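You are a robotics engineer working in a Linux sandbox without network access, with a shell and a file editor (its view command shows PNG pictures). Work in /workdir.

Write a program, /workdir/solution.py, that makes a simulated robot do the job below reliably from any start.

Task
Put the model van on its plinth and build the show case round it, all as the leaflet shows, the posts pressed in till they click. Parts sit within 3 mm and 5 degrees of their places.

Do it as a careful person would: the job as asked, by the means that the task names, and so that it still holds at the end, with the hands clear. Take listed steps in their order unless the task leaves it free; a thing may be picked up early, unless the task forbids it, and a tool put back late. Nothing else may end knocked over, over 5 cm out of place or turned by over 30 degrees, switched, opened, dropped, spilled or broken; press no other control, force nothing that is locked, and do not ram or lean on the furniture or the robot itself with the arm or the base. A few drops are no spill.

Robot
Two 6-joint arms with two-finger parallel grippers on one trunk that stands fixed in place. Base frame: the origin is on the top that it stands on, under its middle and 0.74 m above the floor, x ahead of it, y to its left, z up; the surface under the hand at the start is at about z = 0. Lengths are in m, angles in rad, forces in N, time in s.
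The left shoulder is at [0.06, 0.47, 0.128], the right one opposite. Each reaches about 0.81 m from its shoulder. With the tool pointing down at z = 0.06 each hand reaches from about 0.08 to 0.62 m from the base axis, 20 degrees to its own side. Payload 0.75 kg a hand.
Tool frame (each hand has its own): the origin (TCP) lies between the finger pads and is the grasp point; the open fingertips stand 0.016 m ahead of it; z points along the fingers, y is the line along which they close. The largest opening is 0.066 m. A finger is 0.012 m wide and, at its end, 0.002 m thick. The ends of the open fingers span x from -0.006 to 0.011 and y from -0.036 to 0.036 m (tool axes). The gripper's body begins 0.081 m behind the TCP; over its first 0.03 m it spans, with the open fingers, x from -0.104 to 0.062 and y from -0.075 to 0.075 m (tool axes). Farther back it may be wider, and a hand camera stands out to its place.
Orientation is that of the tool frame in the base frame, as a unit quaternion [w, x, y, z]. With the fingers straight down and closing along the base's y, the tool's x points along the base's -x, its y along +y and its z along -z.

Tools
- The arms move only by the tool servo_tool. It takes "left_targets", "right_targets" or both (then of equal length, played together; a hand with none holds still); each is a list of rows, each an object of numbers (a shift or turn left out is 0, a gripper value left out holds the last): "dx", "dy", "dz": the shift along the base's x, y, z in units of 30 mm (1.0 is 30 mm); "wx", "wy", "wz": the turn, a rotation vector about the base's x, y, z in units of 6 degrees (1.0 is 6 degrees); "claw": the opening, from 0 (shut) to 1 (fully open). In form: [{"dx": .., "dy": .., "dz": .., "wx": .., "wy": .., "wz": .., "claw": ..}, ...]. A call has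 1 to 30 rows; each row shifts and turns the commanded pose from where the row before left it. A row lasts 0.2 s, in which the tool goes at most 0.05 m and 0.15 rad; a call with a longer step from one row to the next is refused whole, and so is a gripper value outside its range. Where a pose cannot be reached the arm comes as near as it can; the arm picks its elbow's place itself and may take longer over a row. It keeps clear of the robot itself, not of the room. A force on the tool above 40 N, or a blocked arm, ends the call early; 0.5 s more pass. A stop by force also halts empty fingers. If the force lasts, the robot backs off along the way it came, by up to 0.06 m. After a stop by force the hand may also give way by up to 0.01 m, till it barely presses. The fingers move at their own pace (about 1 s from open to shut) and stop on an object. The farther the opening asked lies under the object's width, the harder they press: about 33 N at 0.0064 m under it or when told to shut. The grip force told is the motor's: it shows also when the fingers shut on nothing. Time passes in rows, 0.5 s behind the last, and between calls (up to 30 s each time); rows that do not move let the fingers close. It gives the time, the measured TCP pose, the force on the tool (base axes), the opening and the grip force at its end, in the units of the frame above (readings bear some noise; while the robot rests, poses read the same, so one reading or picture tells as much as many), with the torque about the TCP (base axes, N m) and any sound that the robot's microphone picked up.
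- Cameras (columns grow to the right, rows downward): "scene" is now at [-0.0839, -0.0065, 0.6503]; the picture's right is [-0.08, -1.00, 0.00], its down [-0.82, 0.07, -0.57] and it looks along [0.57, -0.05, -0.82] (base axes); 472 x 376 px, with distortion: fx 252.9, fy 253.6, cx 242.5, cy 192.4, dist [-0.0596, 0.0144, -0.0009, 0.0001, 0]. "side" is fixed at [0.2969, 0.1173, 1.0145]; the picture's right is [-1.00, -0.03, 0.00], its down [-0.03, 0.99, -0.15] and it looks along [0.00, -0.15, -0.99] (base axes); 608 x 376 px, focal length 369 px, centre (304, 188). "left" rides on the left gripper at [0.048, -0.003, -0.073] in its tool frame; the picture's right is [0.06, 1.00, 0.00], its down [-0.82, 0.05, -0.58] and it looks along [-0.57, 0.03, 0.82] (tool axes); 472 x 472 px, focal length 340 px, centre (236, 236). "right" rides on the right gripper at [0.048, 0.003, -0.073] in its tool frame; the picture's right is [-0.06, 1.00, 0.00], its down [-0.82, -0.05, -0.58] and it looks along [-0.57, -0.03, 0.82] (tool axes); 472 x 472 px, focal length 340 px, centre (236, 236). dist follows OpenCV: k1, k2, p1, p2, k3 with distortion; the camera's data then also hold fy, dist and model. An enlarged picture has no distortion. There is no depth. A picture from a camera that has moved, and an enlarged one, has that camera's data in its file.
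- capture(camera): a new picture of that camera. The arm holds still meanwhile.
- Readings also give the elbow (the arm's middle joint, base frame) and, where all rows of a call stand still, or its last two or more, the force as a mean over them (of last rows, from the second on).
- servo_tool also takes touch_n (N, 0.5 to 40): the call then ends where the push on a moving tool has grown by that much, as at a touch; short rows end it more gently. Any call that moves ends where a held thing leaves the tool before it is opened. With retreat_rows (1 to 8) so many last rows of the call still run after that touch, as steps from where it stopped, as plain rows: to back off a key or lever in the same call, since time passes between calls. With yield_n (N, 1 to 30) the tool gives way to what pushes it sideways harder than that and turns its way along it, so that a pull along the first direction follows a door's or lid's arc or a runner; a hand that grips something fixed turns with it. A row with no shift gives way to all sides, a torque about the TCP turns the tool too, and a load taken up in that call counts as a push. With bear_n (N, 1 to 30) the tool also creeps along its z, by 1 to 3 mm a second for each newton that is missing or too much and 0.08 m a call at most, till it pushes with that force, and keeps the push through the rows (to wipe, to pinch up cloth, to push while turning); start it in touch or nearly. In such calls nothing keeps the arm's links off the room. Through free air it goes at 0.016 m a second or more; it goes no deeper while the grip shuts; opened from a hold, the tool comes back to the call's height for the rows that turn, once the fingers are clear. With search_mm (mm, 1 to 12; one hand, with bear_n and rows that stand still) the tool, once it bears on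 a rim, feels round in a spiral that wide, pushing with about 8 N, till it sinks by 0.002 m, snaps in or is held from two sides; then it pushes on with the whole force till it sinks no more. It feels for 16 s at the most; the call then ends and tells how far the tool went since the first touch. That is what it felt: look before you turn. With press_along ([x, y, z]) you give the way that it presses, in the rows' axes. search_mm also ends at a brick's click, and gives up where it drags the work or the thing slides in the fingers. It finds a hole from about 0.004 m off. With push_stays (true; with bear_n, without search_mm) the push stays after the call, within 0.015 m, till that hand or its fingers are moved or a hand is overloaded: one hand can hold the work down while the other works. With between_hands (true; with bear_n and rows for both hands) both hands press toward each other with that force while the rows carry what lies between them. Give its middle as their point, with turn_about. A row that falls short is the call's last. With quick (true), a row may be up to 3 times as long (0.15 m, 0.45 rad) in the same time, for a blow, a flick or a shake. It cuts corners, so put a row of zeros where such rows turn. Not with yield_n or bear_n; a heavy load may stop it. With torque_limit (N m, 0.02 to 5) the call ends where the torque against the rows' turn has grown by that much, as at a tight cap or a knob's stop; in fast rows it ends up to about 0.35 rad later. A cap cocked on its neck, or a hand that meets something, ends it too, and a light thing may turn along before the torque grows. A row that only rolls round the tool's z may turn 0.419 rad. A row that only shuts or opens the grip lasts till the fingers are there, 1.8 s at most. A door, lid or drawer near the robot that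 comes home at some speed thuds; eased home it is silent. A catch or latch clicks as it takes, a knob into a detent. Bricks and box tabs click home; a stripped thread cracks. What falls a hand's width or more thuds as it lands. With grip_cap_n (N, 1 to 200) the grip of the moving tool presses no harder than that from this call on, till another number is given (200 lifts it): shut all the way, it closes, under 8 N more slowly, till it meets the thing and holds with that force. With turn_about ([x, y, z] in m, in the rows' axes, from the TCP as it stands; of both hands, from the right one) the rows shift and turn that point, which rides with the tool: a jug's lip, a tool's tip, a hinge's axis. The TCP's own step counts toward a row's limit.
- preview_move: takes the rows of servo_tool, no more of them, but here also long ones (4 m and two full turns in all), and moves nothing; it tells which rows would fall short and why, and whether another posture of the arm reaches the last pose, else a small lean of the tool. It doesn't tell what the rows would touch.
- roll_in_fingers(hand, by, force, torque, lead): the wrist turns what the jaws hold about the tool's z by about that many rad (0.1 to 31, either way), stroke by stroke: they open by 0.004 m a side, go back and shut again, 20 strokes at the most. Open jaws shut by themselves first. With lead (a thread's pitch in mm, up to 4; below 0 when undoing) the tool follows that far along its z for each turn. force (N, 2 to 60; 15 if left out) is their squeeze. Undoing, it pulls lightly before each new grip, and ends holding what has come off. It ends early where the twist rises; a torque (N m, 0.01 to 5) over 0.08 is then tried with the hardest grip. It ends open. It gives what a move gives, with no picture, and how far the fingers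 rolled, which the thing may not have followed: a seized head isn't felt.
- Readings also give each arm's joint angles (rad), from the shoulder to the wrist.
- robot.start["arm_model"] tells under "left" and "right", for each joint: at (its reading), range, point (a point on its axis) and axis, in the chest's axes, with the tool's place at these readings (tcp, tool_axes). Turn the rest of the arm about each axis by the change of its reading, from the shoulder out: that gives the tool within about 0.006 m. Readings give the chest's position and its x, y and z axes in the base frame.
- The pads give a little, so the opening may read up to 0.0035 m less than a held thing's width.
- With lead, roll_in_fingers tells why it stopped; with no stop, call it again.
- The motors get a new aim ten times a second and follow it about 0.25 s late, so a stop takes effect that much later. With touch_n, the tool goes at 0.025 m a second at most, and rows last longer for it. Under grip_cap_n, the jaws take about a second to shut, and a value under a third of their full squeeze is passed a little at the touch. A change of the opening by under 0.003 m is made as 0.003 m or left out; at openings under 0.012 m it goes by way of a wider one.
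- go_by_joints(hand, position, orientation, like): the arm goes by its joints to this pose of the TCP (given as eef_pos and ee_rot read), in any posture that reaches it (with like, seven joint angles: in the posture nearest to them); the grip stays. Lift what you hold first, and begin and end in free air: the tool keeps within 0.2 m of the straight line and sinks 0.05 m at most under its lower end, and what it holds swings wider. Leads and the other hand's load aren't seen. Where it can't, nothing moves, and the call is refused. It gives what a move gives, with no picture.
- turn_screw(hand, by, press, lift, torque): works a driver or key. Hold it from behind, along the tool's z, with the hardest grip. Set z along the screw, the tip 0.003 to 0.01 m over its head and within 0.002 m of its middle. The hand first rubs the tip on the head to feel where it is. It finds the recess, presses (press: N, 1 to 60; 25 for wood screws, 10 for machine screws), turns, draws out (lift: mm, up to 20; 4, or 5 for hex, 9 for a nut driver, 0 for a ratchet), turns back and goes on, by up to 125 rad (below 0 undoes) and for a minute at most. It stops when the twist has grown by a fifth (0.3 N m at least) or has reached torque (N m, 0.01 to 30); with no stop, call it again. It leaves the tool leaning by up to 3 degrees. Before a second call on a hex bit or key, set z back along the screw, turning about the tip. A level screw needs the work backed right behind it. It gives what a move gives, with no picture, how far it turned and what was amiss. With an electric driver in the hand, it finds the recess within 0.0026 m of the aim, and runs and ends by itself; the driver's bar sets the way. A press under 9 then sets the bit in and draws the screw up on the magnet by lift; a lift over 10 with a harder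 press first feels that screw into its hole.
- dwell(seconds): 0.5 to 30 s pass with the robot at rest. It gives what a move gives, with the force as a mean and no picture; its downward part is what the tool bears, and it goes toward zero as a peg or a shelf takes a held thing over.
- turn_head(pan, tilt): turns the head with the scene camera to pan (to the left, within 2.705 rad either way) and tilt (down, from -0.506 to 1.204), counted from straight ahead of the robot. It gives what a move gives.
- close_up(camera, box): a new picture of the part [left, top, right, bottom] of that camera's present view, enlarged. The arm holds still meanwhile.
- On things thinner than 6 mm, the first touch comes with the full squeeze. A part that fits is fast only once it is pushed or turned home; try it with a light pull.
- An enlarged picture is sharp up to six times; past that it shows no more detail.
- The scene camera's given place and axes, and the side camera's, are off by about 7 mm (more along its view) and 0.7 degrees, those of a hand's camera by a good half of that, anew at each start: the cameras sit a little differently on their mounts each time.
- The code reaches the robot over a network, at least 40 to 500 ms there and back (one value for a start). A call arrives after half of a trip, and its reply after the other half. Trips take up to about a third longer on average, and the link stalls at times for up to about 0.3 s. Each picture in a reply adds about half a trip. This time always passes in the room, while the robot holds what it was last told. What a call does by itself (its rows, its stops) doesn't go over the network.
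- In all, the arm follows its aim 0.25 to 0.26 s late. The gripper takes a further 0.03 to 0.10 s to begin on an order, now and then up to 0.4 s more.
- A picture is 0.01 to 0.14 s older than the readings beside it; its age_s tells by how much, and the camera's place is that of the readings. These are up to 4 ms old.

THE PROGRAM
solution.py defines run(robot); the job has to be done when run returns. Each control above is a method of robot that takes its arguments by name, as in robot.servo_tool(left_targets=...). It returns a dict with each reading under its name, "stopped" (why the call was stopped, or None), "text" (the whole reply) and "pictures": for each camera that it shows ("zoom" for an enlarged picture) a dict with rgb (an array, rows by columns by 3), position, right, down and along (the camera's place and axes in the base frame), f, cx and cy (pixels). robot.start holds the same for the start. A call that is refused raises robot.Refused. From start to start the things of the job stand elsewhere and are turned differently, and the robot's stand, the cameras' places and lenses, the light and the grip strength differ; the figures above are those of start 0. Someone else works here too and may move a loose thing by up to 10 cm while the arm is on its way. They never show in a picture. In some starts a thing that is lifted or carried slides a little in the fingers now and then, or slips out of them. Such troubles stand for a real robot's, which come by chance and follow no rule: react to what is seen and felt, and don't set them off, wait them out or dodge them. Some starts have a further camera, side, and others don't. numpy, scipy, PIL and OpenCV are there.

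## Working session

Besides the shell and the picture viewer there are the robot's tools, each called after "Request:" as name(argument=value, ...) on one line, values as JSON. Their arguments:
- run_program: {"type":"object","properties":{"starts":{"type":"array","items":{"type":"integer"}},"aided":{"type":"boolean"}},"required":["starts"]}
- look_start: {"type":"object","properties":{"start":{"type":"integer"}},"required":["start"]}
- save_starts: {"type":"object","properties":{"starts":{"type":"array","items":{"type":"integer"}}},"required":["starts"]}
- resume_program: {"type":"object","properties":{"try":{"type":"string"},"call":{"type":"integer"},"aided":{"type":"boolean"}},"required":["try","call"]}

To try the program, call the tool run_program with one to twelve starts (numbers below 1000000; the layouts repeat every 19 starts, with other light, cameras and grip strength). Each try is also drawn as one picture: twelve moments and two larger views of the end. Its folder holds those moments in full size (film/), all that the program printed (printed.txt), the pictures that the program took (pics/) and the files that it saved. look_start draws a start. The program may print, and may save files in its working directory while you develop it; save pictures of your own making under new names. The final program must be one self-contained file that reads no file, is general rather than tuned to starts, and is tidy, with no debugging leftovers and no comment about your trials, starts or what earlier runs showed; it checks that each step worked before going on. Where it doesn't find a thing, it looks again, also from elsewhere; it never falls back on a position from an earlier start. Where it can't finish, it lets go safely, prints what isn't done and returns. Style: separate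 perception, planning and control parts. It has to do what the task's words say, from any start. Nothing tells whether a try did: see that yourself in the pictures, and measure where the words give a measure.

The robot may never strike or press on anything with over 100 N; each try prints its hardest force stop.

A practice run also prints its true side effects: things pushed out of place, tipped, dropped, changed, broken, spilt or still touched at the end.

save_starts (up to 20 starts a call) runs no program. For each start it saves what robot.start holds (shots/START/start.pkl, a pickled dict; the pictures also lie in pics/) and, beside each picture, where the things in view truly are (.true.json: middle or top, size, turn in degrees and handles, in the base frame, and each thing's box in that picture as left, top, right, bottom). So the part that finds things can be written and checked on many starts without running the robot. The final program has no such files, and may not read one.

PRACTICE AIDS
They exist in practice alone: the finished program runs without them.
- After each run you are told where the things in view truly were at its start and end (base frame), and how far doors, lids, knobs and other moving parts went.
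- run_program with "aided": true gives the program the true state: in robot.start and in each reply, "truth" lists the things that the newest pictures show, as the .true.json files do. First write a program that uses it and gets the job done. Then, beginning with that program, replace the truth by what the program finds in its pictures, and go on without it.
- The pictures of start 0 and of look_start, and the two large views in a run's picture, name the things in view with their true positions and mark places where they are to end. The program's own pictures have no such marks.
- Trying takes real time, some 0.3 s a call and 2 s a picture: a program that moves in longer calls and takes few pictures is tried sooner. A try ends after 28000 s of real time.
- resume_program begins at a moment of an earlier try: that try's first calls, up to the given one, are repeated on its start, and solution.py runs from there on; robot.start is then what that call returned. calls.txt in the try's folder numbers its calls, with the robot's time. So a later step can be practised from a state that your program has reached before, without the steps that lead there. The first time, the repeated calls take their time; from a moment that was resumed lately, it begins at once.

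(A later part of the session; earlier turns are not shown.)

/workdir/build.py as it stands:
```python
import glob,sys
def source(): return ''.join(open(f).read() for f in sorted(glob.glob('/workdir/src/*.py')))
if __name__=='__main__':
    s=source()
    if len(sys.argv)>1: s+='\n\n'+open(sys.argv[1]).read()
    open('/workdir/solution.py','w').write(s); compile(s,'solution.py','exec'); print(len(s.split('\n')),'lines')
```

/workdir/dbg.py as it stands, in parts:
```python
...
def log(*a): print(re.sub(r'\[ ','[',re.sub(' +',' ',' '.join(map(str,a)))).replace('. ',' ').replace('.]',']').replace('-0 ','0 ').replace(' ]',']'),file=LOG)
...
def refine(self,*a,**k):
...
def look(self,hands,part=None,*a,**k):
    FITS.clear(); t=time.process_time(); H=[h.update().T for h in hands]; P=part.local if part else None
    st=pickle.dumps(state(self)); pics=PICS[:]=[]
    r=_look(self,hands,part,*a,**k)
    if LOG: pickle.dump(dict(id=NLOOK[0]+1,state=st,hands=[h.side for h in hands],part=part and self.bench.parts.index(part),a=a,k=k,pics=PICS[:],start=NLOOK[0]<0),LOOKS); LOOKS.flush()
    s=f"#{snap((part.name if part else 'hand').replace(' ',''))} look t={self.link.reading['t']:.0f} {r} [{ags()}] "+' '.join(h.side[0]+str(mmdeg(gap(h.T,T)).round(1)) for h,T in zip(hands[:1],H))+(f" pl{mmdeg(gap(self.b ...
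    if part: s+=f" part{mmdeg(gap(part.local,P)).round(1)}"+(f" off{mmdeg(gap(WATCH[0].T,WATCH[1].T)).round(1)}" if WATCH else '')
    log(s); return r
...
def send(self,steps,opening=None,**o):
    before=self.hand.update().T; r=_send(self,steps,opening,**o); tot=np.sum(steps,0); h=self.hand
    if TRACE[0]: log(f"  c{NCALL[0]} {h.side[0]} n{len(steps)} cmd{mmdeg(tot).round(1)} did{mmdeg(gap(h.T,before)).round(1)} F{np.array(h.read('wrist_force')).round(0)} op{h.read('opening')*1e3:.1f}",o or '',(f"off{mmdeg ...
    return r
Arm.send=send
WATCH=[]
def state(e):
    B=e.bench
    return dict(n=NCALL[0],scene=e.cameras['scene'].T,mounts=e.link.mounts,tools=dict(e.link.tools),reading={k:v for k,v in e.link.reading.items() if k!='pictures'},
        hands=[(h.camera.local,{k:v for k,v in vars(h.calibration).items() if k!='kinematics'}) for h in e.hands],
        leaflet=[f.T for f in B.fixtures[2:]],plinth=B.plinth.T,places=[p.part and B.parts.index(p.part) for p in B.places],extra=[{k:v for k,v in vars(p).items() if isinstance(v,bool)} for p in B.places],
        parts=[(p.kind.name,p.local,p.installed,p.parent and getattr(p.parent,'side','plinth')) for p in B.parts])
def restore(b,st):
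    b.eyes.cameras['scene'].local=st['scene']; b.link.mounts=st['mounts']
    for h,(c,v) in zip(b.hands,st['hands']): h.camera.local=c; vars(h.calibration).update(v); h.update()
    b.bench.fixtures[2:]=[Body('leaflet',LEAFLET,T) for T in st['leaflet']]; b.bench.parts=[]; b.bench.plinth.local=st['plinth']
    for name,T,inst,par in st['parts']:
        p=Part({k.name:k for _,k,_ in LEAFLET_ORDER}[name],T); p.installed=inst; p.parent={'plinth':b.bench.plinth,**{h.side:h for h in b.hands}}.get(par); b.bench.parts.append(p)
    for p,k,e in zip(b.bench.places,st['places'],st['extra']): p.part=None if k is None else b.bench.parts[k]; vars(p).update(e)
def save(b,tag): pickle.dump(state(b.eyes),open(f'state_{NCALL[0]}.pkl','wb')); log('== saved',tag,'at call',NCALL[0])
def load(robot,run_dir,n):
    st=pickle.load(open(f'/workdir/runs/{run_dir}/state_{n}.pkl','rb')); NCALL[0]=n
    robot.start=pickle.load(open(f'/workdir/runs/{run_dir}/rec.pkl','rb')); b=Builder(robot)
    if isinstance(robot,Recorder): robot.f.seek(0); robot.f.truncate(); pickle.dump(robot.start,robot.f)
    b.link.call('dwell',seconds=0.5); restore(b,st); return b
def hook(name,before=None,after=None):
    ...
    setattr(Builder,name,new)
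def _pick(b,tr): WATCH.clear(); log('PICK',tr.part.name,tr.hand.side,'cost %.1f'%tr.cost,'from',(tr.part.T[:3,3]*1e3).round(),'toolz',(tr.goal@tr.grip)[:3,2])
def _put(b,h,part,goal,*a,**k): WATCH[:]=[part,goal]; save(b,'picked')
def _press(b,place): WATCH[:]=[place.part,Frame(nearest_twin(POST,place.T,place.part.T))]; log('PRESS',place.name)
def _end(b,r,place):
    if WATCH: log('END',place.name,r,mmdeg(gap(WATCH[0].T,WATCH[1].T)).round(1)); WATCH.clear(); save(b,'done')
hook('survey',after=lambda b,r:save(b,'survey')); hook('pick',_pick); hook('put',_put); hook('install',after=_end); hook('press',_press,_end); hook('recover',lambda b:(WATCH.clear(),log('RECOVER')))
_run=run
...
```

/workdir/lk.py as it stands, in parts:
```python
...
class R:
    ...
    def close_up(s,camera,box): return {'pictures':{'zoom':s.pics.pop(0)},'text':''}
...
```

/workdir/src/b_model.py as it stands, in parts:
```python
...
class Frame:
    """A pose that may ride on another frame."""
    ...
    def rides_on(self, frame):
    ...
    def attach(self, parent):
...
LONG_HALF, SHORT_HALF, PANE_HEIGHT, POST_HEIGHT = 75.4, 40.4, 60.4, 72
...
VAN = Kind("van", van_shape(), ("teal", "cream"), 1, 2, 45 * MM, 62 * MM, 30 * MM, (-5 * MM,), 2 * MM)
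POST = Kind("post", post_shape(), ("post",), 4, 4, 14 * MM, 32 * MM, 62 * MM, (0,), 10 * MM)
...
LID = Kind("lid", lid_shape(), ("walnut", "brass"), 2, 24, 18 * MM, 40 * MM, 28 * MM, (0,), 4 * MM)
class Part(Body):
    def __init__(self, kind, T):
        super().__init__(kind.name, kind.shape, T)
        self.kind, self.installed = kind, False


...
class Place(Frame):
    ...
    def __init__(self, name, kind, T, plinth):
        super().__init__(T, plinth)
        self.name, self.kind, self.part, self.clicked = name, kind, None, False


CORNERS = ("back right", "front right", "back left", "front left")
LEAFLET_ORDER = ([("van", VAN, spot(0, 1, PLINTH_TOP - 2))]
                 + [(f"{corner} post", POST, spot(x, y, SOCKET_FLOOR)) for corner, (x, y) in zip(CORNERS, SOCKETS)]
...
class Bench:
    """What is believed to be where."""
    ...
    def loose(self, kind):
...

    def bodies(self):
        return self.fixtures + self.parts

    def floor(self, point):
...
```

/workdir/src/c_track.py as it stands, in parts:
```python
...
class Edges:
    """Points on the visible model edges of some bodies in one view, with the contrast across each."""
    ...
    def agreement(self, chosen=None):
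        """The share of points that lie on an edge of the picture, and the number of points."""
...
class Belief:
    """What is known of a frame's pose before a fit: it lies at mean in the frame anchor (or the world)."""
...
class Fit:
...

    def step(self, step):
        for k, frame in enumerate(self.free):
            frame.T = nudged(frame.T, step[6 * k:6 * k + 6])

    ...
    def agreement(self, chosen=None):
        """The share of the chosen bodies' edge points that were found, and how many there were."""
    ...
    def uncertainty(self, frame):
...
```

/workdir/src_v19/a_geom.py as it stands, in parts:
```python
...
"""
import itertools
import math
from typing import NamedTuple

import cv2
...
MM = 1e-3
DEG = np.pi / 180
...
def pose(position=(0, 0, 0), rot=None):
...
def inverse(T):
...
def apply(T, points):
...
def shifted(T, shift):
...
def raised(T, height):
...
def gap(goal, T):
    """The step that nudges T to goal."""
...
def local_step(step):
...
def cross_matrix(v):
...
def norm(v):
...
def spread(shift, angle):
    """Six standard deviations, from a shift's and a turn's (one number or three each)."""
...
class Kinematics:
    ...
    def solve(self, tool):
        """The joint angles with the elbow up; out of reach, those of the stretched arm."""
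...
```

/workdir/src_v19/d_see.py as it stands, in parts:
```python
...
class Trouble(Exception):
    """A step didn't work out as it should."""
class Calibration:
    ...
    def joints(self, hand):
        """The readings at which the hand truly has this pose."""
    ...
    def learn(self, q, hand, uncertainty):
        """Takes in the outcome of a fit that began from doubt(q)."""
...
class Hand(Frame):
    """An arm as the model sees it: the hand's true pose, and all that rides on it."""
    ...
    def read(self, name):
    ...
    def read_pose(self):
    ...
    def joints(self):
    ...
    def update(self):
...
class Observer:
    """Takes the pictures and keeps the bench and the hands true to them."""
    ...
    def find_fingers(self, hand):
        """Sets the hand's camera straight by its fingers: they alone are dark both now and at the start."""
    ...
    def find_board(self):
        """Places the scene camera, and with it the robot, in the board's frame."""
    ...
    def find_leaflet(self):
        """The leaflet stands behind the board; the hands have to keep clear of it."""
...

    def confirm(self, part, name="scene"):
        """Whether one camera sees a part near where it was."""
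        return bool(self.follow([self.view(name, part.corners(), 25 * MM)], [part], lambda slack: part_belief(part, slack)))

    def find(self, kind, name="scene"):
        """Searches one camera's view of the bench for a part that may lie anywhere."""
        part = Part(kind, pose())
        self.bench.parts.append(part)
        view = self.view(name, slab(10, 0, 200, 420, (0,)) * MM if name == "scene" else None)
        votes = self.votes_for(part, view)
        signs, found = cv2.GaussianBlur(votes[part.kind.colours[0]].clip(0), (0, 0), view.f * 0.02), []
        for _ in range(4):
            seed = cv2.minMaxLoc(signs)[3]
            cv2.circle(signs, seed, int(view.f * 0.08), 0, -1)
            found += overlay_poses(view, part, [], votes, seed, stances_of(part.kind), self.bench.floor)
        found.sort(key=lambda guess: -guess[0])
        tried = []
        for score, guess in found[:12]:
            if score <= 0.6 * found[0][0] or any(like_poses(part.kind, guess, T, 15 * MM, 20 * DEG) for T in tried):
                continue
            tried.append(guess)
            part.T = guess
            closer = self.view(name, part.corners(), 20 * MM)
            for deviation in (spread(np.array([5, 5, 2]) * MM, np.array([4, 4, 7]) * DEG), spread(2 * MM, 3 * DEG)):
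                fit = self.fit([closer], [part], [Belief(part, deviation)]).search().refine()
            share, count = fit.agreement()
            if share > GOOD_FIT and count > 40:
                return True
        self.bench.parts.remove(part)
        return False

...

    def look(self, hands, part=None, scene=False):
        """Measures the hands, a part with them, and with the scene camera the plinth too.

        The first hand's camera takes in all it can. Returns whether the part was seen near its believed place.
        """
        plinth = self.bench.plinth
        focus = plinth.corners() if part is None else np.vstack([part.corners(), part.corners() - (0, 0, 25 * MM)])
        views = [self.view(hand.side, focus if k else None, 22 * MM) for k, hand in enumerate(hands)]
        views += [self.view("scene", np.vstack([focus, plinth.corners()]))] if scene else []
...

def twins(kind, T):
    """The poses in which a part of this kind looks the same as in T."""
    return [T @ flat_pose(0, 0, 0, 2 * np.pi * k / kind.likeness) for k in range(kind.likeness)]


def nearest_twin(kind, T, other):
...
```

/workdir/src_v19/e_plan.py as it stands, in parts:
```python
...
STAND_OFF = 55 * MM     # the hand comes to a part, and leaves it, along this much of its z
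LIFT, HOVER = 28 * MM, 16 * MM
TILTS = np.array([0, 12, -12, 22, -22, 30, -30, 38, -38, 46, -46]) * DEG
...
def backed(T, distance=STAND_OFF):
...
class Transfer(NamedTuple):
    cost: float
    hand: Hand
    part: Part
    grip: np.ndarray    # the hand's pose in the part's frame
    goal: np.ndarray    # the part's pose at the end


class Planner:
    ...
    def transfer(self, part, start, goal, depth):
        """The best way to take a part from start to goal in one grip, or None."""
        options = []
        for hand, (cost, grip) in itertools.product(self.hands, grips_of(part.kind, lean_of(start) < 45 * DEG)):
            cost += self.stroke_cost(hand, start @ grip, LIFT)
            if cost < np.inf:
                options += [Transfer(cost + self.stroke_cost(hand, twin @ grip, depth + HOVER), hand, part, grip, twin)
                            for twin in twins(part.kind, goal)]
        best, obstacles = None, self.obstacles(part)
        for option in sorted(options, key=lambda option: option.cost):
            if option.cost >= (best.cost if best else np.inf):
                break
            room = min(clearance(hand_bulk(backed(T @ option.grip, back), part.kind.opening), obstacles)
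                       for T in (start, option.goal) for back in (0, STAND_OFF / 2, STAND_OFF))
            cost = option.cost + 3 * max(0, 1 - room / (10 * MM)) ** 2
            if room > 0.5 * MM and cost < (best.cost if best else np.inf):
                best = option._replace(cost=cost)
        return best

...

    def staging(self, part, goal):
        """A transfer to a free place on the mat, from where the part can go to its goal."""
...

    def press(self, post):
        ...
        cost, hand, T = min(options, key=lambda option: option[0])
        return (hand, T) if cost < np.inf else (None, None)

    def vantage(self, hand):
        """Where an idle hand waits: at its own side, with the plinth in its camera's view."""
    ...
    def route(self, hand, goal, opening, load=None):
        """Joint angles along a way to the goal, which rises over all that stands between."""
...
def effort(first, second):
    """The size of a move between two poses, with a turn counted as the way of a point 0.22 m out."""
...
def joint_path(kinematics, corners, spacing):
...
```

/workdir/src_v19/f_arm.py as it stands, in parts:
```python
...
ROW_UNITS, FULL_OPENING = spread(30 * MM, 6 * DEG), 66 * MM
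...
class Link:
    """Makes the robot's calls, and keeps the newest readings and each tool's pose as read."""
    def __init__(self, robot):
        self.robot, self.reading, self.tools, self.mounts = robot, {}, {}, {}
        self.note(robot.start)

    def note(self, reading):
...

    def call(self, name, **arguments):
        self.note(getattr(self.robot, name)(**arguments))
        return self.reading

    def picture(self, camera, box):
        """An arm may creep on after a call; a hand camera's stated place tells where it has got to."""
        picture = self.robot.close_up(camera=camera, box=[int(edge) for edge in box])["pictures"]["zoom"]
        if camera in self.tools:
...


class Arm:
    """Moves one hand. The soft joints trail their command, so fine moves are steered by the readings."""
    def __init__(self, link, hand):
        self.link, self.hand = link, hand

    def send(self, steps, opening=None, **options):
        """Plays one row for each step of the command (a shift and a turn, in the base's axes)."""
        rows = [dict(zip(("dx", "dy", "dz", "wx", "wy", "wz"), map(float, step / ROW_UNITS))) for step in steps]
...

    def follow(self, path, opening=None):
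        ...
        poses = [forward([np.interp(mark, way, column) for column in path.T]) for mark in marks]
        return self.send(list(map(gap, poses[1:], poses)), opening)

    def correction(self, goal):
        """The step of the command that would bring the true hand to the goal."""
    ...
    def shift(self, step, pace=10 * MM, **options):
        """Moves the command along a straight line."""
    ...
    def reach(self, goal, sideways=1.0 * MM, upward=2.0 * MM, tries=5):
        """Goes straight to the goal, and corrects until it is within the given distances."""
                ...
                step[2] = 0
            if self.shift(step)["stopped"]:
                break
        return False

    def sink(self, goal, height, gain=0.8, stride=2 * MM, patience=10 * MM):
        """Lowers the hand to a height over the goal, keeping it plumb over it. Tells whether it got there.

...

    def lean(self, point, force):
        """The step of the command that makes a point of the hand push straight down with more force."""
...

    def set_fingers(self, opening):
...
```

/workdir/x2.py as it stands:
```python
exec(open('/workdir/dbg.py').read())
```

```bash
cd /workdir && cat > ed.py <<'EOF'
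def sub(f,a,b):
    f='/workdir/'+f; s=open(f).read(); assert s.count(a)==1,(f,s.count(a),a); open(f,'w').write(s.replace(a,b))
def between(f,a,b,new):
    f='/workdir/'+f; s=open(f).read(); assert s.count(a)==1,(f,s.count(a),a); i=s.index(a); j=s.index(b,i+1) if b else len(s); open(f,'w').write(s[:i]+new+s[j:])
A,B,C,D,E,F,J=('src/'+n+'.py' for n in 'a_geom b_model c_track d_see e_plan f_arm g_job'.split())
EOF
python - <<'EOF'
from ed import *
sub(B,'''        self.kind, self.installed = kind, False
''','''        self.kind, self.installed, self.grip = kind, False, None

    def drift(self):
        """How far the part lies off its planned grip, in the hand's axes."""
        return gap(self.local @ self.grip, pose())

    def between_pads(self):
        """Its pose in the hand, had the pads set it straight between them."""
        return local_step(self.drift() * (1, 0, 1, 0, 1, 0)) @ inverse(self.grip)
''')
between(D,'    def confirm(self, part','    def find(self','')
between(D,'    def look(self, hands','def twins(','''    def look(self, hands, part=None, scene=False, guesses=()):
        """Measures the hands, a part with them, and with the scene camera the plinth too.

        The first hand's camera takes in all it can. Returns whether the part was seen near its believed place,
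        or near one of the guesses.
        """
        plinth = self.bench.plinth
        focus = plinth.corners() if part is None else np.vstack([part.corners(), part.corners() - (0, 0, 25 * MM)])
        views = [self.view(hand.side, focus if k else None, 22 * MM) for k, hand in enumerate(hands)]
        views += [self.view("scene", np.vstack([focus, plinth.corners()]))] if scene else []
        for hand in self.hands:
            hand.update()
        marks = [body for body in self.bench.bodies() if body is not part and body.name != "leaflet"
                 and (body in self.bench.fixtures or body.installed or body.kind not in (VAN, LID))]
        riders = [body for body in marks if body.rides_on(plinth)]
        beliefs = self.follow(views[-1:], riders, lambda slack: sliding_belief(plinth, slack)) if scene else []
        if scene and not beliefs and self.fit(views[-1:], [plinth], []).refine_nothing() > 80:
            raise Trouble("the plinth isn't where it was")
        for view, hand in zip(list(views), hands):
            beliefs.append(hand.belief())
            share, count = self.fit([view], marks, beliefs[-1:]).search().refine().agreement()
            if share < POOR_FIT and count > 20:
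                hand.update()
                views.remove(view)
        found = self.follow(views, [part], lambda slack: part_belief(part, slack), guesses) if part else []
        if views:
            fit = self.fit(views, marks + [part] * len(found), beliefs + found).refine((3, 2))
            seen_at = part.T if part else None
            for hand in hands:
                hand.calibration.learn(hand.joints(), hand.T, fit.uncertainty(hand))
                hand.update()
            if found:
                part.T = seen_at
        return bool(found)

    def follow(self, views, bodies, believe, guesses=()):
        """Fits a thing at each guess, where it was, and as if it had moved. Returns the belief that holds, if any."""
        frame, outcomes = believe(1).frame, []
        before = frame.T
        trials = [(guess, 1, -0.05) for guess in guesses] + [(before, 1, 0.0), (before, 4, 0.03), (before, 14, 0.06)]
        for frame.T, slack, handicap in trials:
            belief = believe(slack)
            fit = self.fit(views, bodies, [belief])
            share, count = (fit.refine((4, 3, 2)) if slack == 1 else fit.search().refine()).agreement()
            if share > POOR_FIT and count > 15:
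                outcomes.append((share - handicap, [belief], frame.T))
                if share > 0.94:
                    break
        _, beliefs, frame.T = max(outcomes, key=lambda outcome: outcome[0], default=(0, [], before))
        return beliefs


GOOD_FIT, POOR_FIT = 0.6, 0.45


def sliding_belief(body, slack):
    return Belief(body, slack * spread(np.array([0.2, 0.2, 0.01]) * MM, np.array([0.005, 0.005, 0.1]) * DEG))


def part_belief(part, slack):
    """How far a part may be off: in the fingers it slides and turns in the pads' plane."""
    if not isinstance(part.parent, Hand):
        return Belief(part, slack * spread(0.4 * MM, 0.4 * DEG), part.parent)
    about_pads = np.eye(6)
    about_pads[:3, 3:] = -cross_matrix(part.local[:3, 3])
    root = about_pads * spread(np.array([slack, 0.7, slack]) * 0.4 * MM, np.array([0.8, slack, 1.6]) * 0.5 * DEG)
    return Belief(part, root @ root.T, part.parent, part.between_pads())


''')
sub(D,'''self.fit(views[-1:], [plinth], []).refine_nothing() > 80''','''Edges(views[-1], self.bodies(), [plinth]).weight.sum() > 80''')

sub(F,'''        self.robot, self.reading, self.tools, self.mounts = robot, {}, {}, {}
''','''        self.robot, self.reading, self.tools, self.mounts, self.clicks = robot, {}, {}, {}, 0
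''')
sub(F,'''    def call(self, name, **arguments):
        self.note(getattr(self.robot, name)(**arguments))
        return self.reading
''','''    def ask(self, name, **arguments):
        try:
            reply = getattr(self.robot, name)(**arguments)
        except self.robot.Refused as refusal:
            raise Trouble(f"the robot refused a call: {refusal}") from refusal
        self.clicks += bool(re.search("heard:.*(snap|click)", reply["text"]))
        return reply

    def call(self, name, **arguments):
        self.note(self.ask(name, **arguments))
        return self.reading
''')
sub(F,'''self.robot.close_up(camera=camera, box=''','''self.ask("close_up", camera=camera, box=''')
sub(A,"import math\n","import math\nimport re\n")
sub(F,'''        self.link, self.hand = link, hand
''','''        self.link, self.hand = link, hand
        self.drag = 5.0     # the upward force that friction alone shows while the hand sinks
''')
sub(F,'''        self.hand.update()
        return reply
''','''        self.hand.update()
        if "left the tool" in (reply["stopped"] or ""):
            raise Trouble("it slipped out of the fingers")
        return not reply["stopped"]
''')
sub(F,'''        return self.send(list(map(gap, poses[1:], poses)), opening)
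''','''        if not self.send(list(map(gap, poses[1:], poses)), opening):
            raise Trouble(f"the {self.hand.side} arm was stopped on its way")
''')
sub(F,'''            if self.shift(step)["stopped"]:
''','''            if not self.shift(step):
''')
sub(F,'''        """Plays one row for each step of the command (a shift and a turn, in the base's axes)."""''','''        """Plays one row for each step of the command (a shift and a turn, base axes). Tells whether all ran."""''')
between(F,'    def sink(self','    def lean(','''    def push(self):
        return self.hand.read("wrist_force")[2]

    def sink(self, goal, height, gain=0.8):
        """Lowers the hand to a height over the goal, keeping it plumb over it. Tells whether it got there.

        Where something holds it up, the strain that has built up is taken back.
        """
        strain = np.zeros(6)
        while (above := self.hand.T[2, 3] - goal[2, 3]) > height:
            if -strain[2] > (4 * MM if self.push() > self.drag + 7 else 30 * MM):
                self.shift(-strain)
                return False
            down = np.clip((above - height) / 3, 2 * MM, 8 * MM)
            before, plumb = self.hand.read_pose(), self.correction(raised(self.hand.T, -down))
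            step = plumb + gain * (self.correction(raised(goal, above - down)) - plumb)
            if -strain[2] > 4 * MM and down < 4 * MM:
                step = self.lean(np.zeros(3), 1)
                step *= down / -step[2]
            if not self.shift(step):
                return False
            strain += step - gap(self.hand.read_pose(), before)
            if strain[2] > 0 or above - (self.hand.T[2, 3] - goal[2, 3]) > 0.7 * down:
                strain[:] = 0
                self.drag += 0.1 * (np.clip(self.push(), 4, 12) - self.drag)
        return True

    def rise(self, height):
        self.reach(raised(self.hand.T, height), sideways=5 * MM, upward=8 * MM)

''')
sub(E,"LIFT, HOVER = 28 * MM, 16 * MM","LIFT, HOVER = 28 * MM, 19 * MM")
sub(E,'''        return (hand, T) if cost < np.inf else (None, None)
''','''        if cost == np.inf:
            raise Trouble("no hand reaches its top")
        return hand, T
''')
open('src/g_job.py','w').write('''

ATTEMPTS = 8
PRESS_STEP, PRESS_LIMIT = 3.0, 34.0     # N
BOARD_AHEAD = (0.34, 0, 0)              # roughly where the work lies, until the board is seen


def sits(part, place):
    """Whether a part is in its place; a post stands a little proud until it's pressed."""
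    miss = gap(nearest_twin(part.kind, part.T, place.T), place.T)
    proud = 3.5 * MM if part.kind is POST else 2.2 * MM
    return norm(miss[:2]) < 2.5 * MM and abs(miss[2]) < proud and norm(miss[3:]) < 4 * DEG


class Builder:
    """Carries out the leaflet's steps, and checks each."""

    def __init__(self, robot):
        self.link, self.bench = Link(robot), Bench()
        self.hands = [Hand(self.link, side) for side in ("left", "right")]
        self.arms = {hand: Arm(self.link, hand) for hand in self.hands}
        self.eyes, self.planner = Observer(self.link, self.bench, self.hands), Planner(self.bench, self.hands)
        self.transfer = None    # the one under way

    def other(self, hand):
        return self.hands[1 - self.hands.index(hand)]

    def survey(self):
        """Takes the hands out of the way and finds everything."""
        for hand, arm in self.arms.items():
            aside = shifted(self.planner.vantage(hand), BOARD_AHEAD)
            corners = [hand.kinematics.solve(T) for T in (hand.read_pose(), raised(hand.read_pose(), 30 * MM), aside)]
            arm.follow(joint_path(hand.kinematics, corners, 12 * MM))
        for pan, tilt in ((0, 0.9), (0.15, 1.0), (-0.15, 0.8)):
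            self.link.call("turn_head", pan=pan, tilt=tilt)
            self.link.call("dwell", seconds=1.5)
            if self.eyes.find_board():
                break
        else:
            raise Trouble("the board wasn't found")
        self.eyes.find_leaflet()
        for kind in (VAN, LID):
            self.eyes.find(kind)
        for hand in self.hands:
            self.eyes.find_fingers(hand)
            self.eyes.look([hand])

    def build(self):
        """Always takes the leaflet's first step that isn't done, and looks over the whole at the end."""
        attempts = collections.Counter()
        while place := self.bench.next_place():
            attempts[place] += 1
            if attempts[place] > ATTEMPTS:
                raise Trouble(f"the {place.name} couldn't be set")
            try:
                if place.part is None:
                    self.install(place)
                if place.part and not place.done():
                    self.press(place)
                if not self.bench.next_place():
                    self.audit()
            except Trouble as trouble:
                print(f"{place.name}: {trouble}; looking again")
                self.recover()

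    def install(self, place):
        if not (self.transfer or self.claim(place)):
            if not self.bench.loose(place.kind):
                self.search(place.kind)
            self.transfer = self.planner.step(self.bench.loose(place.kind), place)
            self.pick(self.transfer)
        if self.transfer:
            hand, part, goal, clicks = self.transfer.hand, self.transfer.part, self.transfer.goal, self.link.clicks
            self.put(hand, part, goal)
            self.release(hand, part, goal)
            if goal.parent and not self.claim(place):
                raise Trouble("it doesn't sit right")
            self.transfer, place.clicked = None, self.link.clicks > clicks

    def claim(self, place):
        """Counts a part that sits in the place as set."""
        for part in self.bench.loose(place.kind):
            if sits(part, place):
                part.attach(self.bench.plinth)
                part.installed, place.part = True, part
        return place.part is not None

    def audit(self):
        """Looks at all that has been set; what has left its place is to be set again."""
        for hand in self.hands:
            self.park(hand)
        for place in self.bench.places:
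            part = place.part
            if part and not (place.kind is POST and place.clicked):
                if not any(self.eyes.look(hands, part, True, [nearest_twin(part.kind, place.T, part.T)])
                           and sits(part, place) for hands in (self.hands, self.hands[::-1])):
                    part.installed, place.part = False, None

    def search(self, kind):
        if not any(self.eyes.find(kind, name) for name in ("scene", "left", "right")):
            raise Trouble(f"no {kind.name} is in sight")

    def recover(self):
        """Clears the view and looks again at everything, unless the part is still safely in the hand."""
        transfer = self.transfer
        if transfer and transfer.hand.holds(transfer.part):
            return self.arms[transfer.hand].rise(LIFT)
        self.transfer = None
        if transfer:
            transfer.part.attach(None)
        for hand, arm in self.arms.items():
            if not self.parked(hand):
                arm.set_fingers(max(hand.read("opening"), transfer.part.kind.opening if transfer else 0))
                arm.rise(40 * MM)
                self.park(hand)
        if transfer and not self.eyes.look(self.hands, transfer.part, True, [transfer.start, transfer.goal.T]):
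            self.bench.parts.remove(transfer.part)
            self.eyes.find(transfer.part.kind)
        self.audit()

    def travel(self, hand, goal, opening=None, load=None):
        width = hand.read("opening") if opening is None else opening
        self.arms[hand].follow(self.planner.route(hand.update(), goal, width, load), opening)

    def parked(self, hand):
        return effort(hand.update().T, self.planner.vantage(hand)) < 45 * MM

    def park(self, hand):
        if not self.parked(hand):
            self.travel(hand, self.planner.vantage(hand), FULL_OPENING)

    def inspect(self, hand, part, guesses=()):
        """Looks at a part near the plinth with all cameras."""
        if part.parent is hand and not hand.holds(part):
            raise Trouble("it slipped out of the fingers")
        if not self.eyes.look([hand, self.other(hand)], part, True, guesses):
            raise Trouble("it is lost from sight")

    def pick(self, transfer):
        hand, part, grip = transfer.hand, transfer.part, transfer.grip
        arm, kind = self.arms[hand], part.kind

        def sight():
            if not self.eyes.look([hand], part):
                raise Trouble("it isn't where it was")

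        self.park(self.other(hand))
        self.travel(hand, raised(backed(part.T @ grip), 15 * MM), kind.opening)
        sight()
        arm.reach(raised(part.T @ grip, 36 * MM), sideways=2 * MM, upward=6 * MM)
        sight()
        if not arm.sink(part.T @ grip, 1 * MM) and gap(hand.T, part.T @ grip)[2] > 5 * MM:
            raise Trouble("the fingers met something")
        arm.set_fingers(0)
        part.attach(hand)
        part.grip = grip
        if not hand.holds(part):
            raise Trouble("it wasn't gripped")
        part.local = part.between_pads()
        arm.rise(LIFT)

    def put(self, hand, part, goal):
        arm, depth = self.arms[hand], part.kind.depth

        def seat():
            return goal.T @ inverse(part.local)

        self.travel(hand, raised(seat(), depth + HOVER), load=part)
        self.inspect(hand, part)
        arm.sink(seat(), depth + 6 * MM)
        self.inspect(hand, part)
        if not arm.sink(seat(), depth - min(depth / 2, 3 * MM)):
            self.inspect(hand, part)
            if gap(part.T, goal.T)[2] > max(depth - 4 * MM, 1.5 * MM):
                raise Trouble("it won't go in")
        arm.sink(seat(), (3 if part.kind is POST else 0.7) * MM, gain=0.5)
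        self.inspect(hand, part)

    def release(self, hand, part, goal):
        part.attach(None)
        self.arms[hand].set_fingers(part.kind.opening)
        self.arms[hand].rise(40 * MM)
        self.inspect(hand, part, [goal.T])

    def press(self, place):
        """Bears on the post's top with the shut fingertips, harder and harder, until it clicks."""
        post, clicks = place.part, self.link.clicks
        hand, T = self.planner.press(post)
        arm = self.arms[hand]
        self.park(self.other(hand))
        self.travel(hand, raised(T, 30 * MM), 0)
        for height in (8 * MM, -8 * MM):
            self.inspect(hand, post)
            arm.sink(T, height)
        tip, pushed = apply(inverse(T), apply(post.T, (0, 0, POST_HEIGHT * MM))), np.zeros(6)
        while self.link.clicks == clicks and arm.push() < PRESS_LIMIT and gap(hand.T, T)[2] > -6 * MM:
            step = arm.lean(tip, PRESS_STEP)
            pushed = pushed + step if arm.shift(step) else np.zeros(6)
            if not pushed.any():
                break
        place.clicked = self.link.clicks > clicks
        arm.shift(-pushed)
        arm.rise(25 * MM)
        self.inspect(hand, post)

    def withdraw(self):
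        """Puts back what a hand still holds, and takes the hands clear."""
        transfer = self.transfer
        if transfer and transfer.hand.holds(transfer.part):
            with contextlib.suppress(Trouble):
                self.put(transfer.hand, transfer.part, Frame(transfer.start))
            self.arms[transfer.hand].set_fingers(transfer.part.kind.opening)
            self.arms[transfer.hand].rise(40 * MM)
        for hand in self.hands:
            self.park(hand)


def run(robot):
    builder = Builder(robot)
    try:
        builder.survey()
        builder.build()
    except Trouble as trouble:
        print(f"Giving up: {trouble}.")
        with contextlib.suppress(Trouble):
            builder.withdraw()
    left = [place.name for place in builder.bench.places if not place.done()]
    print(f"Not done: {', '.join(left)}." if left else "The show case is built.")
''')
sub(A,"import itertools\n","import collections\nimport contextlib\nimport itertools\n")
sub(B,'''self.name, self.kind, self.part, self.clicked = name, kind, None, False
''','''self.name, self.kind, self.part, self.clicked = name, kind, None, False

    def done(self):
        return self.part is not None and (self.clicked or self.kind is not POST)
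''')
sub(B,'''    def bodies(self):
        return self.fixtures + self.parts
''','''    def next_place(self):
        return next((place for place in self.places if not place.done()), None)

    def bodies(self):
        return self.fixtures + self.parts
''')
sub(D,'''    def bodies(self):
        return self.fingers + [self.palm] + self.links
''','''    def holds(self, part):
        width = part.kind.width
        return part.parent is self and abs(self.read("opening") - width) < min(4.5 * MM, 0.7 * width)

    def bodies(self):
        return self.fingers + [self.palm] + self.links
''')
sub(E,'''    grip: np.ndarray    # the hand's pose in the part's frame
    goal: np.ndarray    # the part's pose at the end
''','''    grip: np.ndarray    # the hand's pose in the part's frame
    start: np.ndarray   # the part's pose before
    goal: Frame         # and after
''')
sub(E,'''hand, part, grip, twin)
''','''hand, part, grip, start, Frame(twin))
''')
sub(E,"for T in (start, option.goal) for","for T in (start, option.goal.T) for")
between(E,'    def step(self','    def staging(','''    def step(self, parts, place):
        """The best transfer of one of the parts to the place, or else to a spot from where there is one."""
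        options = [self.transfer(part, part.T, place.T, part.kind.depth) for part in parts]
        best = min(filter(None, options), key=lambda option: option.cost, default=None)
        if best:
            best.goal.attach(self.bench.plinth)
        elif place.kind in (VAN, LID):
            best = self.staging(parts[0], place.T)
        if best is None:
            raise Trouble("no hand can bring it to its place")
        return best

''')
s=open('dbg.py').read()
s=s.replace("(tr.goal@tr.grip)","(tr.goal.T@tr.grip)").replace("parts=[(p.kind.name,p.local,p.installed,p.parent and getattr(p.parent,'side','plinth')) for p in B.parts])","parts=[(p.kind.name,p.local,p.installed,p.parent and getattr(p.parent,'side','plinth'),p.grip) for p in B.parts])")
s=s.replace("for name,T,inst,par in st['parts']:","for name,T,inst,par,*grip in st['parts']:").replace("p.installed=inst;","p.installed=inst; p.grip=grip[0] if grip else inverse(T);")
s=s.replace("if k.get('scene') else ''","if k.get('scene') or a[:1]==(True,) else ''").replace("WATCH[:]=[part,goal]; save(b,'picked')","WATCH[:]=[part,goal]")
s=s.replace("log('END',place.name,r,","log('END',place.name,place.done(),'t=%.0f'%b.link.reading['t'],").replace("hook('recover',","hook('audit',lambda b:(WATCH.clear(),log('AUDIT')),lambda b,r:save(b,'audit')); hook('recover',")
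open('dbg.py','w').write(s)
EOF
python build.py x2.py && python lk.py rp19 '37,43,44,46,51,64' runs/019_start6 | cut -c1-200
```

```text
1698 lines
#37 look t=487 True [.96/504 .87/296 .94/634 .61/521 .85/528 .84/528 .92/2084] r[0 -0.2 0 -0.1 0 0] pl[-0.5 0.3 0.1] part[-0.5 -0.2 3.1 -0.1 0.1 -0.2]
#43 look t=551 True [.95/464 .93/292 .88/873 .30/345 .76/331 .80/337 .93/1932] r[0.4 -1.1 -2 -0.2 0 0.2] pl[-0.3 0.4 0.1] part[-5.1 -0.7 2.9 0.5 -0.9 0.2]
#44 look t=556 True [.96/385 .93/328 .91/807 .83/274 .87/294 .88/294 .92/1811] r[0.4 -1.3 -0.4 0 0 0] pl[-0.3 0.4 0.1] part[0.5 -1.1 -1.1 0.9 0.5 0.4]
#46 look t=574 True [.97/391 .96/360 .92/630 .32/199 .18/173 .86/140 .92/1519] r[0.2 -1.1 0.1 0.3 0 -0.2] pl[-0.4 0.1 0.1] part[0.7 5.4 -18.3 -0.2 0.6 0]
#51 look t=634 True [.92/535 .92/526 .92/521 .90/273 .92/592 .78/146 .84/161 .88/165 .92/1525] l[0 -0.5 -1.1 0.1 -0.1 0] pl[0.6 2.1 -1.1] part[-2 -0.4 -1 0.1 -0.7 -0.5]
#64 look t=785 True [.80/326 .80/327 .80/339 .87/336 .83/820 .51/161 .70/212 .66/213 .83/1690] r[0.3 -0.6 -0.2 0 0 0.1] pl[0.9 2.3 -1.1] part[-0.9 -0.2 2.3 -1.9 0.6 -0.7]
```

Request:
run_program(starts=[0,1,3,4])

```text
start 0: the program ran to its end; ended at 645 s after 582 calls; force stops 1, the hardest at 40 N; side effects: none; picture: runs/020_start0/film.png
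truly, at the start (base frame, m): model van middle [0.468, -0.079, 0.032], turned 128.0 degrees; long pane middle [0.368, -0.256, 0.04], turned -90.0 degrees; short pane middle [0.28, -0.198, 0.04], turned -90.0 degrees; long pane middle [0.453, -0.256, 0.04], turned -90.0 degrees; short pane middle [0.28, -0.32, 0.04], turned -90.0 degrees; case lid middle [0.217, 0.186, 0.023], turned -5.0 degrees; corner post middle [0.428, 0.291, 0.045], turned -90.0 degrees; corner post middle [0.428, 0.241, 0.045], turned -90.0 degrees; corner post middle [0.428, 0.191, 0.045], turned -90.0 degrees; corner post middle [0.428, 0.141, 0.045], turned -90.0 degrees; model plinth middle [0.338, -0.02, 0.018], turned -90.0 degrees; case board middle [0.358, -0.02, 0.011], turned -90.0 degrees; case leaflet middle [0.633, -0.02, 0.133], turned -90.0 degrees
truly, at the end (base frame, m): model van middle [0.34, -0.018, 0.049], turned -90.0 degrees; long pane middle [0.368, -0.256, 0.04], turned -90.0 degrees; short pane middle [0.28, -0.198, 0.04], turned -90.0 degrees; long pane middle [0.453, -0.256, 0.04], turned -90.0 degrees; short pane middle [0.28, -0.32, 0.04], turned -90.0 degrees; case lid middle [0.217, 0.186, 0.023], turned -5.0 degrees; corner post middle [0.428, 0.291, 0.045], turned -90.0 degrees; corner post middle [0.428, 0.241, 0.045], turned -90.0 degrees; corner post middle [0.293, -0.099, 0.055], turned 180.0 degrees; corner post middle [0.383, -0.099, 0.054], turned -90.0 degrees; polishing cloth middle [0.315, 0.507, 0.019], its own corners [[0.46, 0.467, 0.001], [0.338, 0.456, 0.001], [0.221, 0.608, 0.018], [0.314, 0.469, 0.042]], 23% lying open; orange t-shirt middle [0.531, -0.502, 0.044], its own corners (two of the hem, then the upper outer ends) [[0.523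, -0.408, 0.003], [0.549, -0.512, 0.002], [0.402, -0.421, 0.012], [0.59, -0.433, 0.001]], the middle of its top edge [0.499, -0.612, 0.005], 12% lying open; model plinth middle [0.338, -0.019, 0.018], turned -90.0 degrees
front right post: it won't go in; looking again
Giving up: the front right post couldn't be set.
Not done: front right post, back left post, front left post, back pane, left pane, right pane, front pane, lid.

start 1: the program ran to its end; ended at 655 s after 554 calls; force stops 0; side effects: none; picture: runs/020_start1/film.png
truly, at the start (base frame, m): model van middle [0.466, -0.001, 0.032], turned -96.0 degrees; long pane middle [0.368, -0.256, 0.04], turned -90.0 degrees; short pane middle [0.28, -0.198, 0.04], turned -90.0 degrees; long pane middle [0.453, -0.256, 0.04], turned -90.0 degrees; short pane middle [0.28, -0.32, 0.04], turned -90.0 degrees; case lid middle [0.225, 0.271, 0.023], turned 48.0 degrees; corner post middle [0.428, 0.291, 0.045], turned -90.0 degrees; corner post middle [0.428, 0.241, 0.045], turned -90.0 degrees; corner post middle [0.428, 0.191, 0.045], turned -90.0 degrees; corner post middle [0.428, 0.141, 0.045], turned -90.0 degrees; model plinth middle [0.338, -0.02, 0.018], turned -90.0 degrees; case board middle [0.358, -0.02, 0.011], turned -90.0 degrees; case leaflet middle [0.619, -0.013, 0.133], turned -89.0 degrees; polishing cloth middle [0.315, 0.507, 0.019], its own corners [[0.46, 0.467, 0.001], [0.338, 0.456, 0.001], [0.221, 0.608, 0.018], [0.314, 0.469, 0.042]], 23% lying open
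truly, at the end (base frame, m): model van middle [0.336, -0.018, 0.049], turned -90.0 degrees; long pane middle [0.376, -0.027, 0.055], turned 71.0 degrees; short pane middle [0.28, -0.198, 0.04], turned -90.0 degrees; long pane middle [0.382, -0.02, 0.08], turned -90.0 degrees; short pane middle [0.28, -0.32, 0.04], turned -90.0 degrees; case lid middle [0.224, 0.271, 0.023], turned 48.0 degrees; corner post middle [0.383, -0.1, 0.054], turned -90.0 degrees; corner post middle [0.382, 0.061, 0.054], turned -180.0 degrees; corner post middle [0.293, -0.1, 0.054], turned -180.0 degrees; corner post middle [0.292, 0.06, 0.054], turned 180.0 degrees; polishing cloth middle [0.315, 0.507, 0.019], its own corners [[0.46, 0.467, 0.001], [0.338, 0.456, 0.001], [0.221, 0.608, 0.018], [0.314, 0.469, 0.042]], 23% lying open; orange t-shirt middle [0.531, -0.502, 0.044], its own corners (two of the hem, then the upper outer ends) [[0.523, -0.408, 0.003], [0.549, -0.512, 0.002], [0.402, -0.421, 0.012], [0.59, -0.433, 0.001]], the middle of its top edge [0.499, -0.612, 0.005], 12% lying open; model plinth middle [0.337, -0.02, 0.018], turned -90.0 degrees
back pane: it is lost from sight; looking again
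back pane: it won't go in; looking again
back pane: it doesn't sit right; looking again
back pane: no hand can bring it to its place; looking again
back pane: no hand can bring it to its place; looking again
back pane: no hand can bring it to its place; looking again
back pane: no hand can bring it to its place; looking again
back pane: no hand can bring it to its place; looking again
Giving up: the back pane couldn't be set.
Not done: back pane, left pane, right pane, front pane, lid.

start 3: the program ran to its end; ended at 1020 s after 872 calls; force stops 0; side effects: none; picture: runs/020_start3/film.png
truly, at the start (base frame, m): model van middle [0.464, -0.083, 0.032], turned -92.0 degrees; long pane middle [0.368, -0.256, 0.04], turned -90.0 degrees; short pane middle [0.28, -0.198, 0.04], turned -90.0 degrees; long pane middle [0.453, -0.256, 0.04], turned -90.0 degrees; short pane middle [0.28, -0.32, 0.04], turned -90.0 degrees; case lid middle [0.232, 0.194, 0.023], turned -64.0 degrees; corner post middle [0.428, 0.291, 0.045], turned -90.0 degrees; corner post middle [0.428, 0.241, 0.045], turned -90.0 degrees; corner post middle [0.428, 0.191, 0.045], turned -90.0 degrees; corner post middle [0.428, 0.141, 0.045], turned -90.0 degrees; model plinth middle [0.338, -0.02, 0.018], turned -90.0 degrees; case board middle [0.358, -0.02, 0.011], turned -90.0 degrees; case leaflet middle [0.62, -0.04, 0.133], turned -91.0 degrees; polishing cloth middle [0.315, 0.507, 0.019], its own corners [[0.46, 0.467, 0.001], [0.338, 0.456, 0.001], [0.221, 0.608, 0.018], [0.314, 0.47, 0.042]], 23% lying open; orange t-shirt middle [0.531, -0.501, 0.044], its own corners (two of the hem, then the upper outer ends) [[0.523, -0.408, 0.003], [0.549, -0.512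, 0.002], [0.402, -0.421, 0.012], [0.59, -0.433, 0.001]], the middle of its top edge [0.499, -0.612, 0.005], 12% lying open
truly, at the end (base frame, m): model van middle [0.337, -0.02, 0.049], turned -90.0 degrees; long pane middle [0.382, -0.019, 0.059], turned -90.0 degrees; short pane middle [0.338, -0.1, 0.059], turned -180.0 degrees; long pane middle [0.291, -0.021, 0.059], turned -90.0 degrees; short pane middle [0.337, 0.06, 0.059], turned -180.0 degrees; case lid middle [0.338, -0.021, 0.099], turned -90.0 degrees; corner post middle [0.382, -0.1, 0.054], turned -90.0 degrees; corner post middle [0.381, 0.06, 0.054], turned -179.0 degrees; corner post middle [0.291, 0.06, 0.054], turned 179.0 degrees; corner post middle [0.292, -0.1, 0.054], turned 180.0 degrees; polishing cloth middle [0.315, 0.507, 0.019], its own corners [[0.46, 0.467, 0.001], [0.338, 0.456, 0.001], [0.221, 0.608, 0.018], [0.314, 0.47, 0.042]], 23% lying open; orange t-shirt middle [0.531, -0.501, 0.044], its own corners (two of the hem, then the upper outer ends) [[0.523, -0.408, 0.003], [0.549, -0.512, 0.002], [0.402, -0.421, 0.012], [0.59, -0.433, 0.001]], the middle of its top edge [0.499, -0.612, 0.005], 12% lying open; model plinth middle [0.337, -0.02, 0.018], turned -90.0 degrees
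right pane: it won't go in; looking again
front pane: no hand can bring it to its place; looking again
front pane: no hand can bring it to its place; looking again
front pane: no hand can bring it to its place; looking again
front pane: no hand can bring it to its place; looking again
front pane: no hand can bring it to its place; looking again
front pane: no hand can bring it to its place; looking again
front pane: no hand can bring it to its place; looking again
Giving up: the back pane couldn't be set.
Not done: back pane, front pane.

start 4: the program ran to its end; ended at 1460 s after 945 calls; force stops 0; side effects: none; picture: runs/020_start4/film.png
truly, at the start (base frame, m): model van middle [0.472, 0.024, 0.032], turned -78.0 degrees; long pane middle [0.368, -0.256, 0.04], turned -90.0 degrees; short pane middle [0.28, -0.198, 0.04], turned -90.0 degrees; long pane middle [0.453, -0.256, 0.04], turned -90.0 degrees; short pane middle [0.28, -0.32, 0.04], turned -90.0 degrees; case lid middle [0.259, 0.217, 0.023], turned -107.0 degrees; corner post middle [0.428, 0.291, 0.045], turned -90.0 degrees; corner post middle [0.428, 0.241, 0.045], turned -90.0 degrees; corner post middle [0.428, 0.191, 0.045], turned -90.0 degrees; corner post middle [0.428, 0.141, 0.045], turned -90.0 degrees; model plinth middle [0.338, -0.02, 0.018], turned -90.0 degrees; case board middle [0.358, -0.02, 0.011], turned -90.0 degrees; case leaflet middle [0.63, -0.025, 0.133], turned -89.0 degrees; polishing cloth middle [0.315, 0.507, 0.019], its own corners [[0.46, 0.467, 0.001], [0.338, 0.456, 0.001], [0.221, 0.608, 0.018], [0.314, 0.47, 0.042]], 23% lying open
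truly, at the end (base frame, m): model van middle [0.34, -0.019, 0.049], turned -90.0 degrees; long pane middle [0.384, -0.02, 0.059], turned -90.0 degrees; short pane middle [0.339, -0.101, 0.059], turned 180.0 degrees; long pane middle [0.293, -0.021, 0.059], turned -90.0 degrees; short pane middle [0.338, 0.06, 0.059], turned -180.0 degrees; case lid middle [0.339, -0.021, 0.099], turned -90.0 degrees; corner post middle [0.383, 0.06, 0.054], turned -180.0 degrees; corner post middle [0.293, 0.059, 0.054], turned -180.0 degrees; corner post middle [0.294, -0.1, 0.054], turned -179.0 degrees; corner post middle [0.384, -0.1, 0.054], turned -90.0 degrees; polishing cloth middle [0.315, 0.507, 0.019], its own corners [[0.46, 0.467, 0.001], [0.338, 0.456, 0.001], [0.221, 0.608, 0.018], [0.314, 0.47, 0.042]], 23% lying open; orange t-shirt middle [0.531, -0.501, 0.044], its own corners (two of the hem, then the upper outer ends) [[0.523, -0.408, 0.003], [0.549, -0.512, 0.002], [0.402, -0.421, 0.012], [0.59, -0.433, 0.001]], the middle of its top edge [0.499, -0.612, 0.005], 12% lying open; model plinth middle [0.338, -0.02, 0.018], turned -90.0 degrees
back right post: it won't go in; looking again
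back left post: it won't go in; looking again
back left post: it won't go in; looking again
right pane: it won't go in; looking again
Giving up: the back pane couldn't be set.
Not done: back pane.
```

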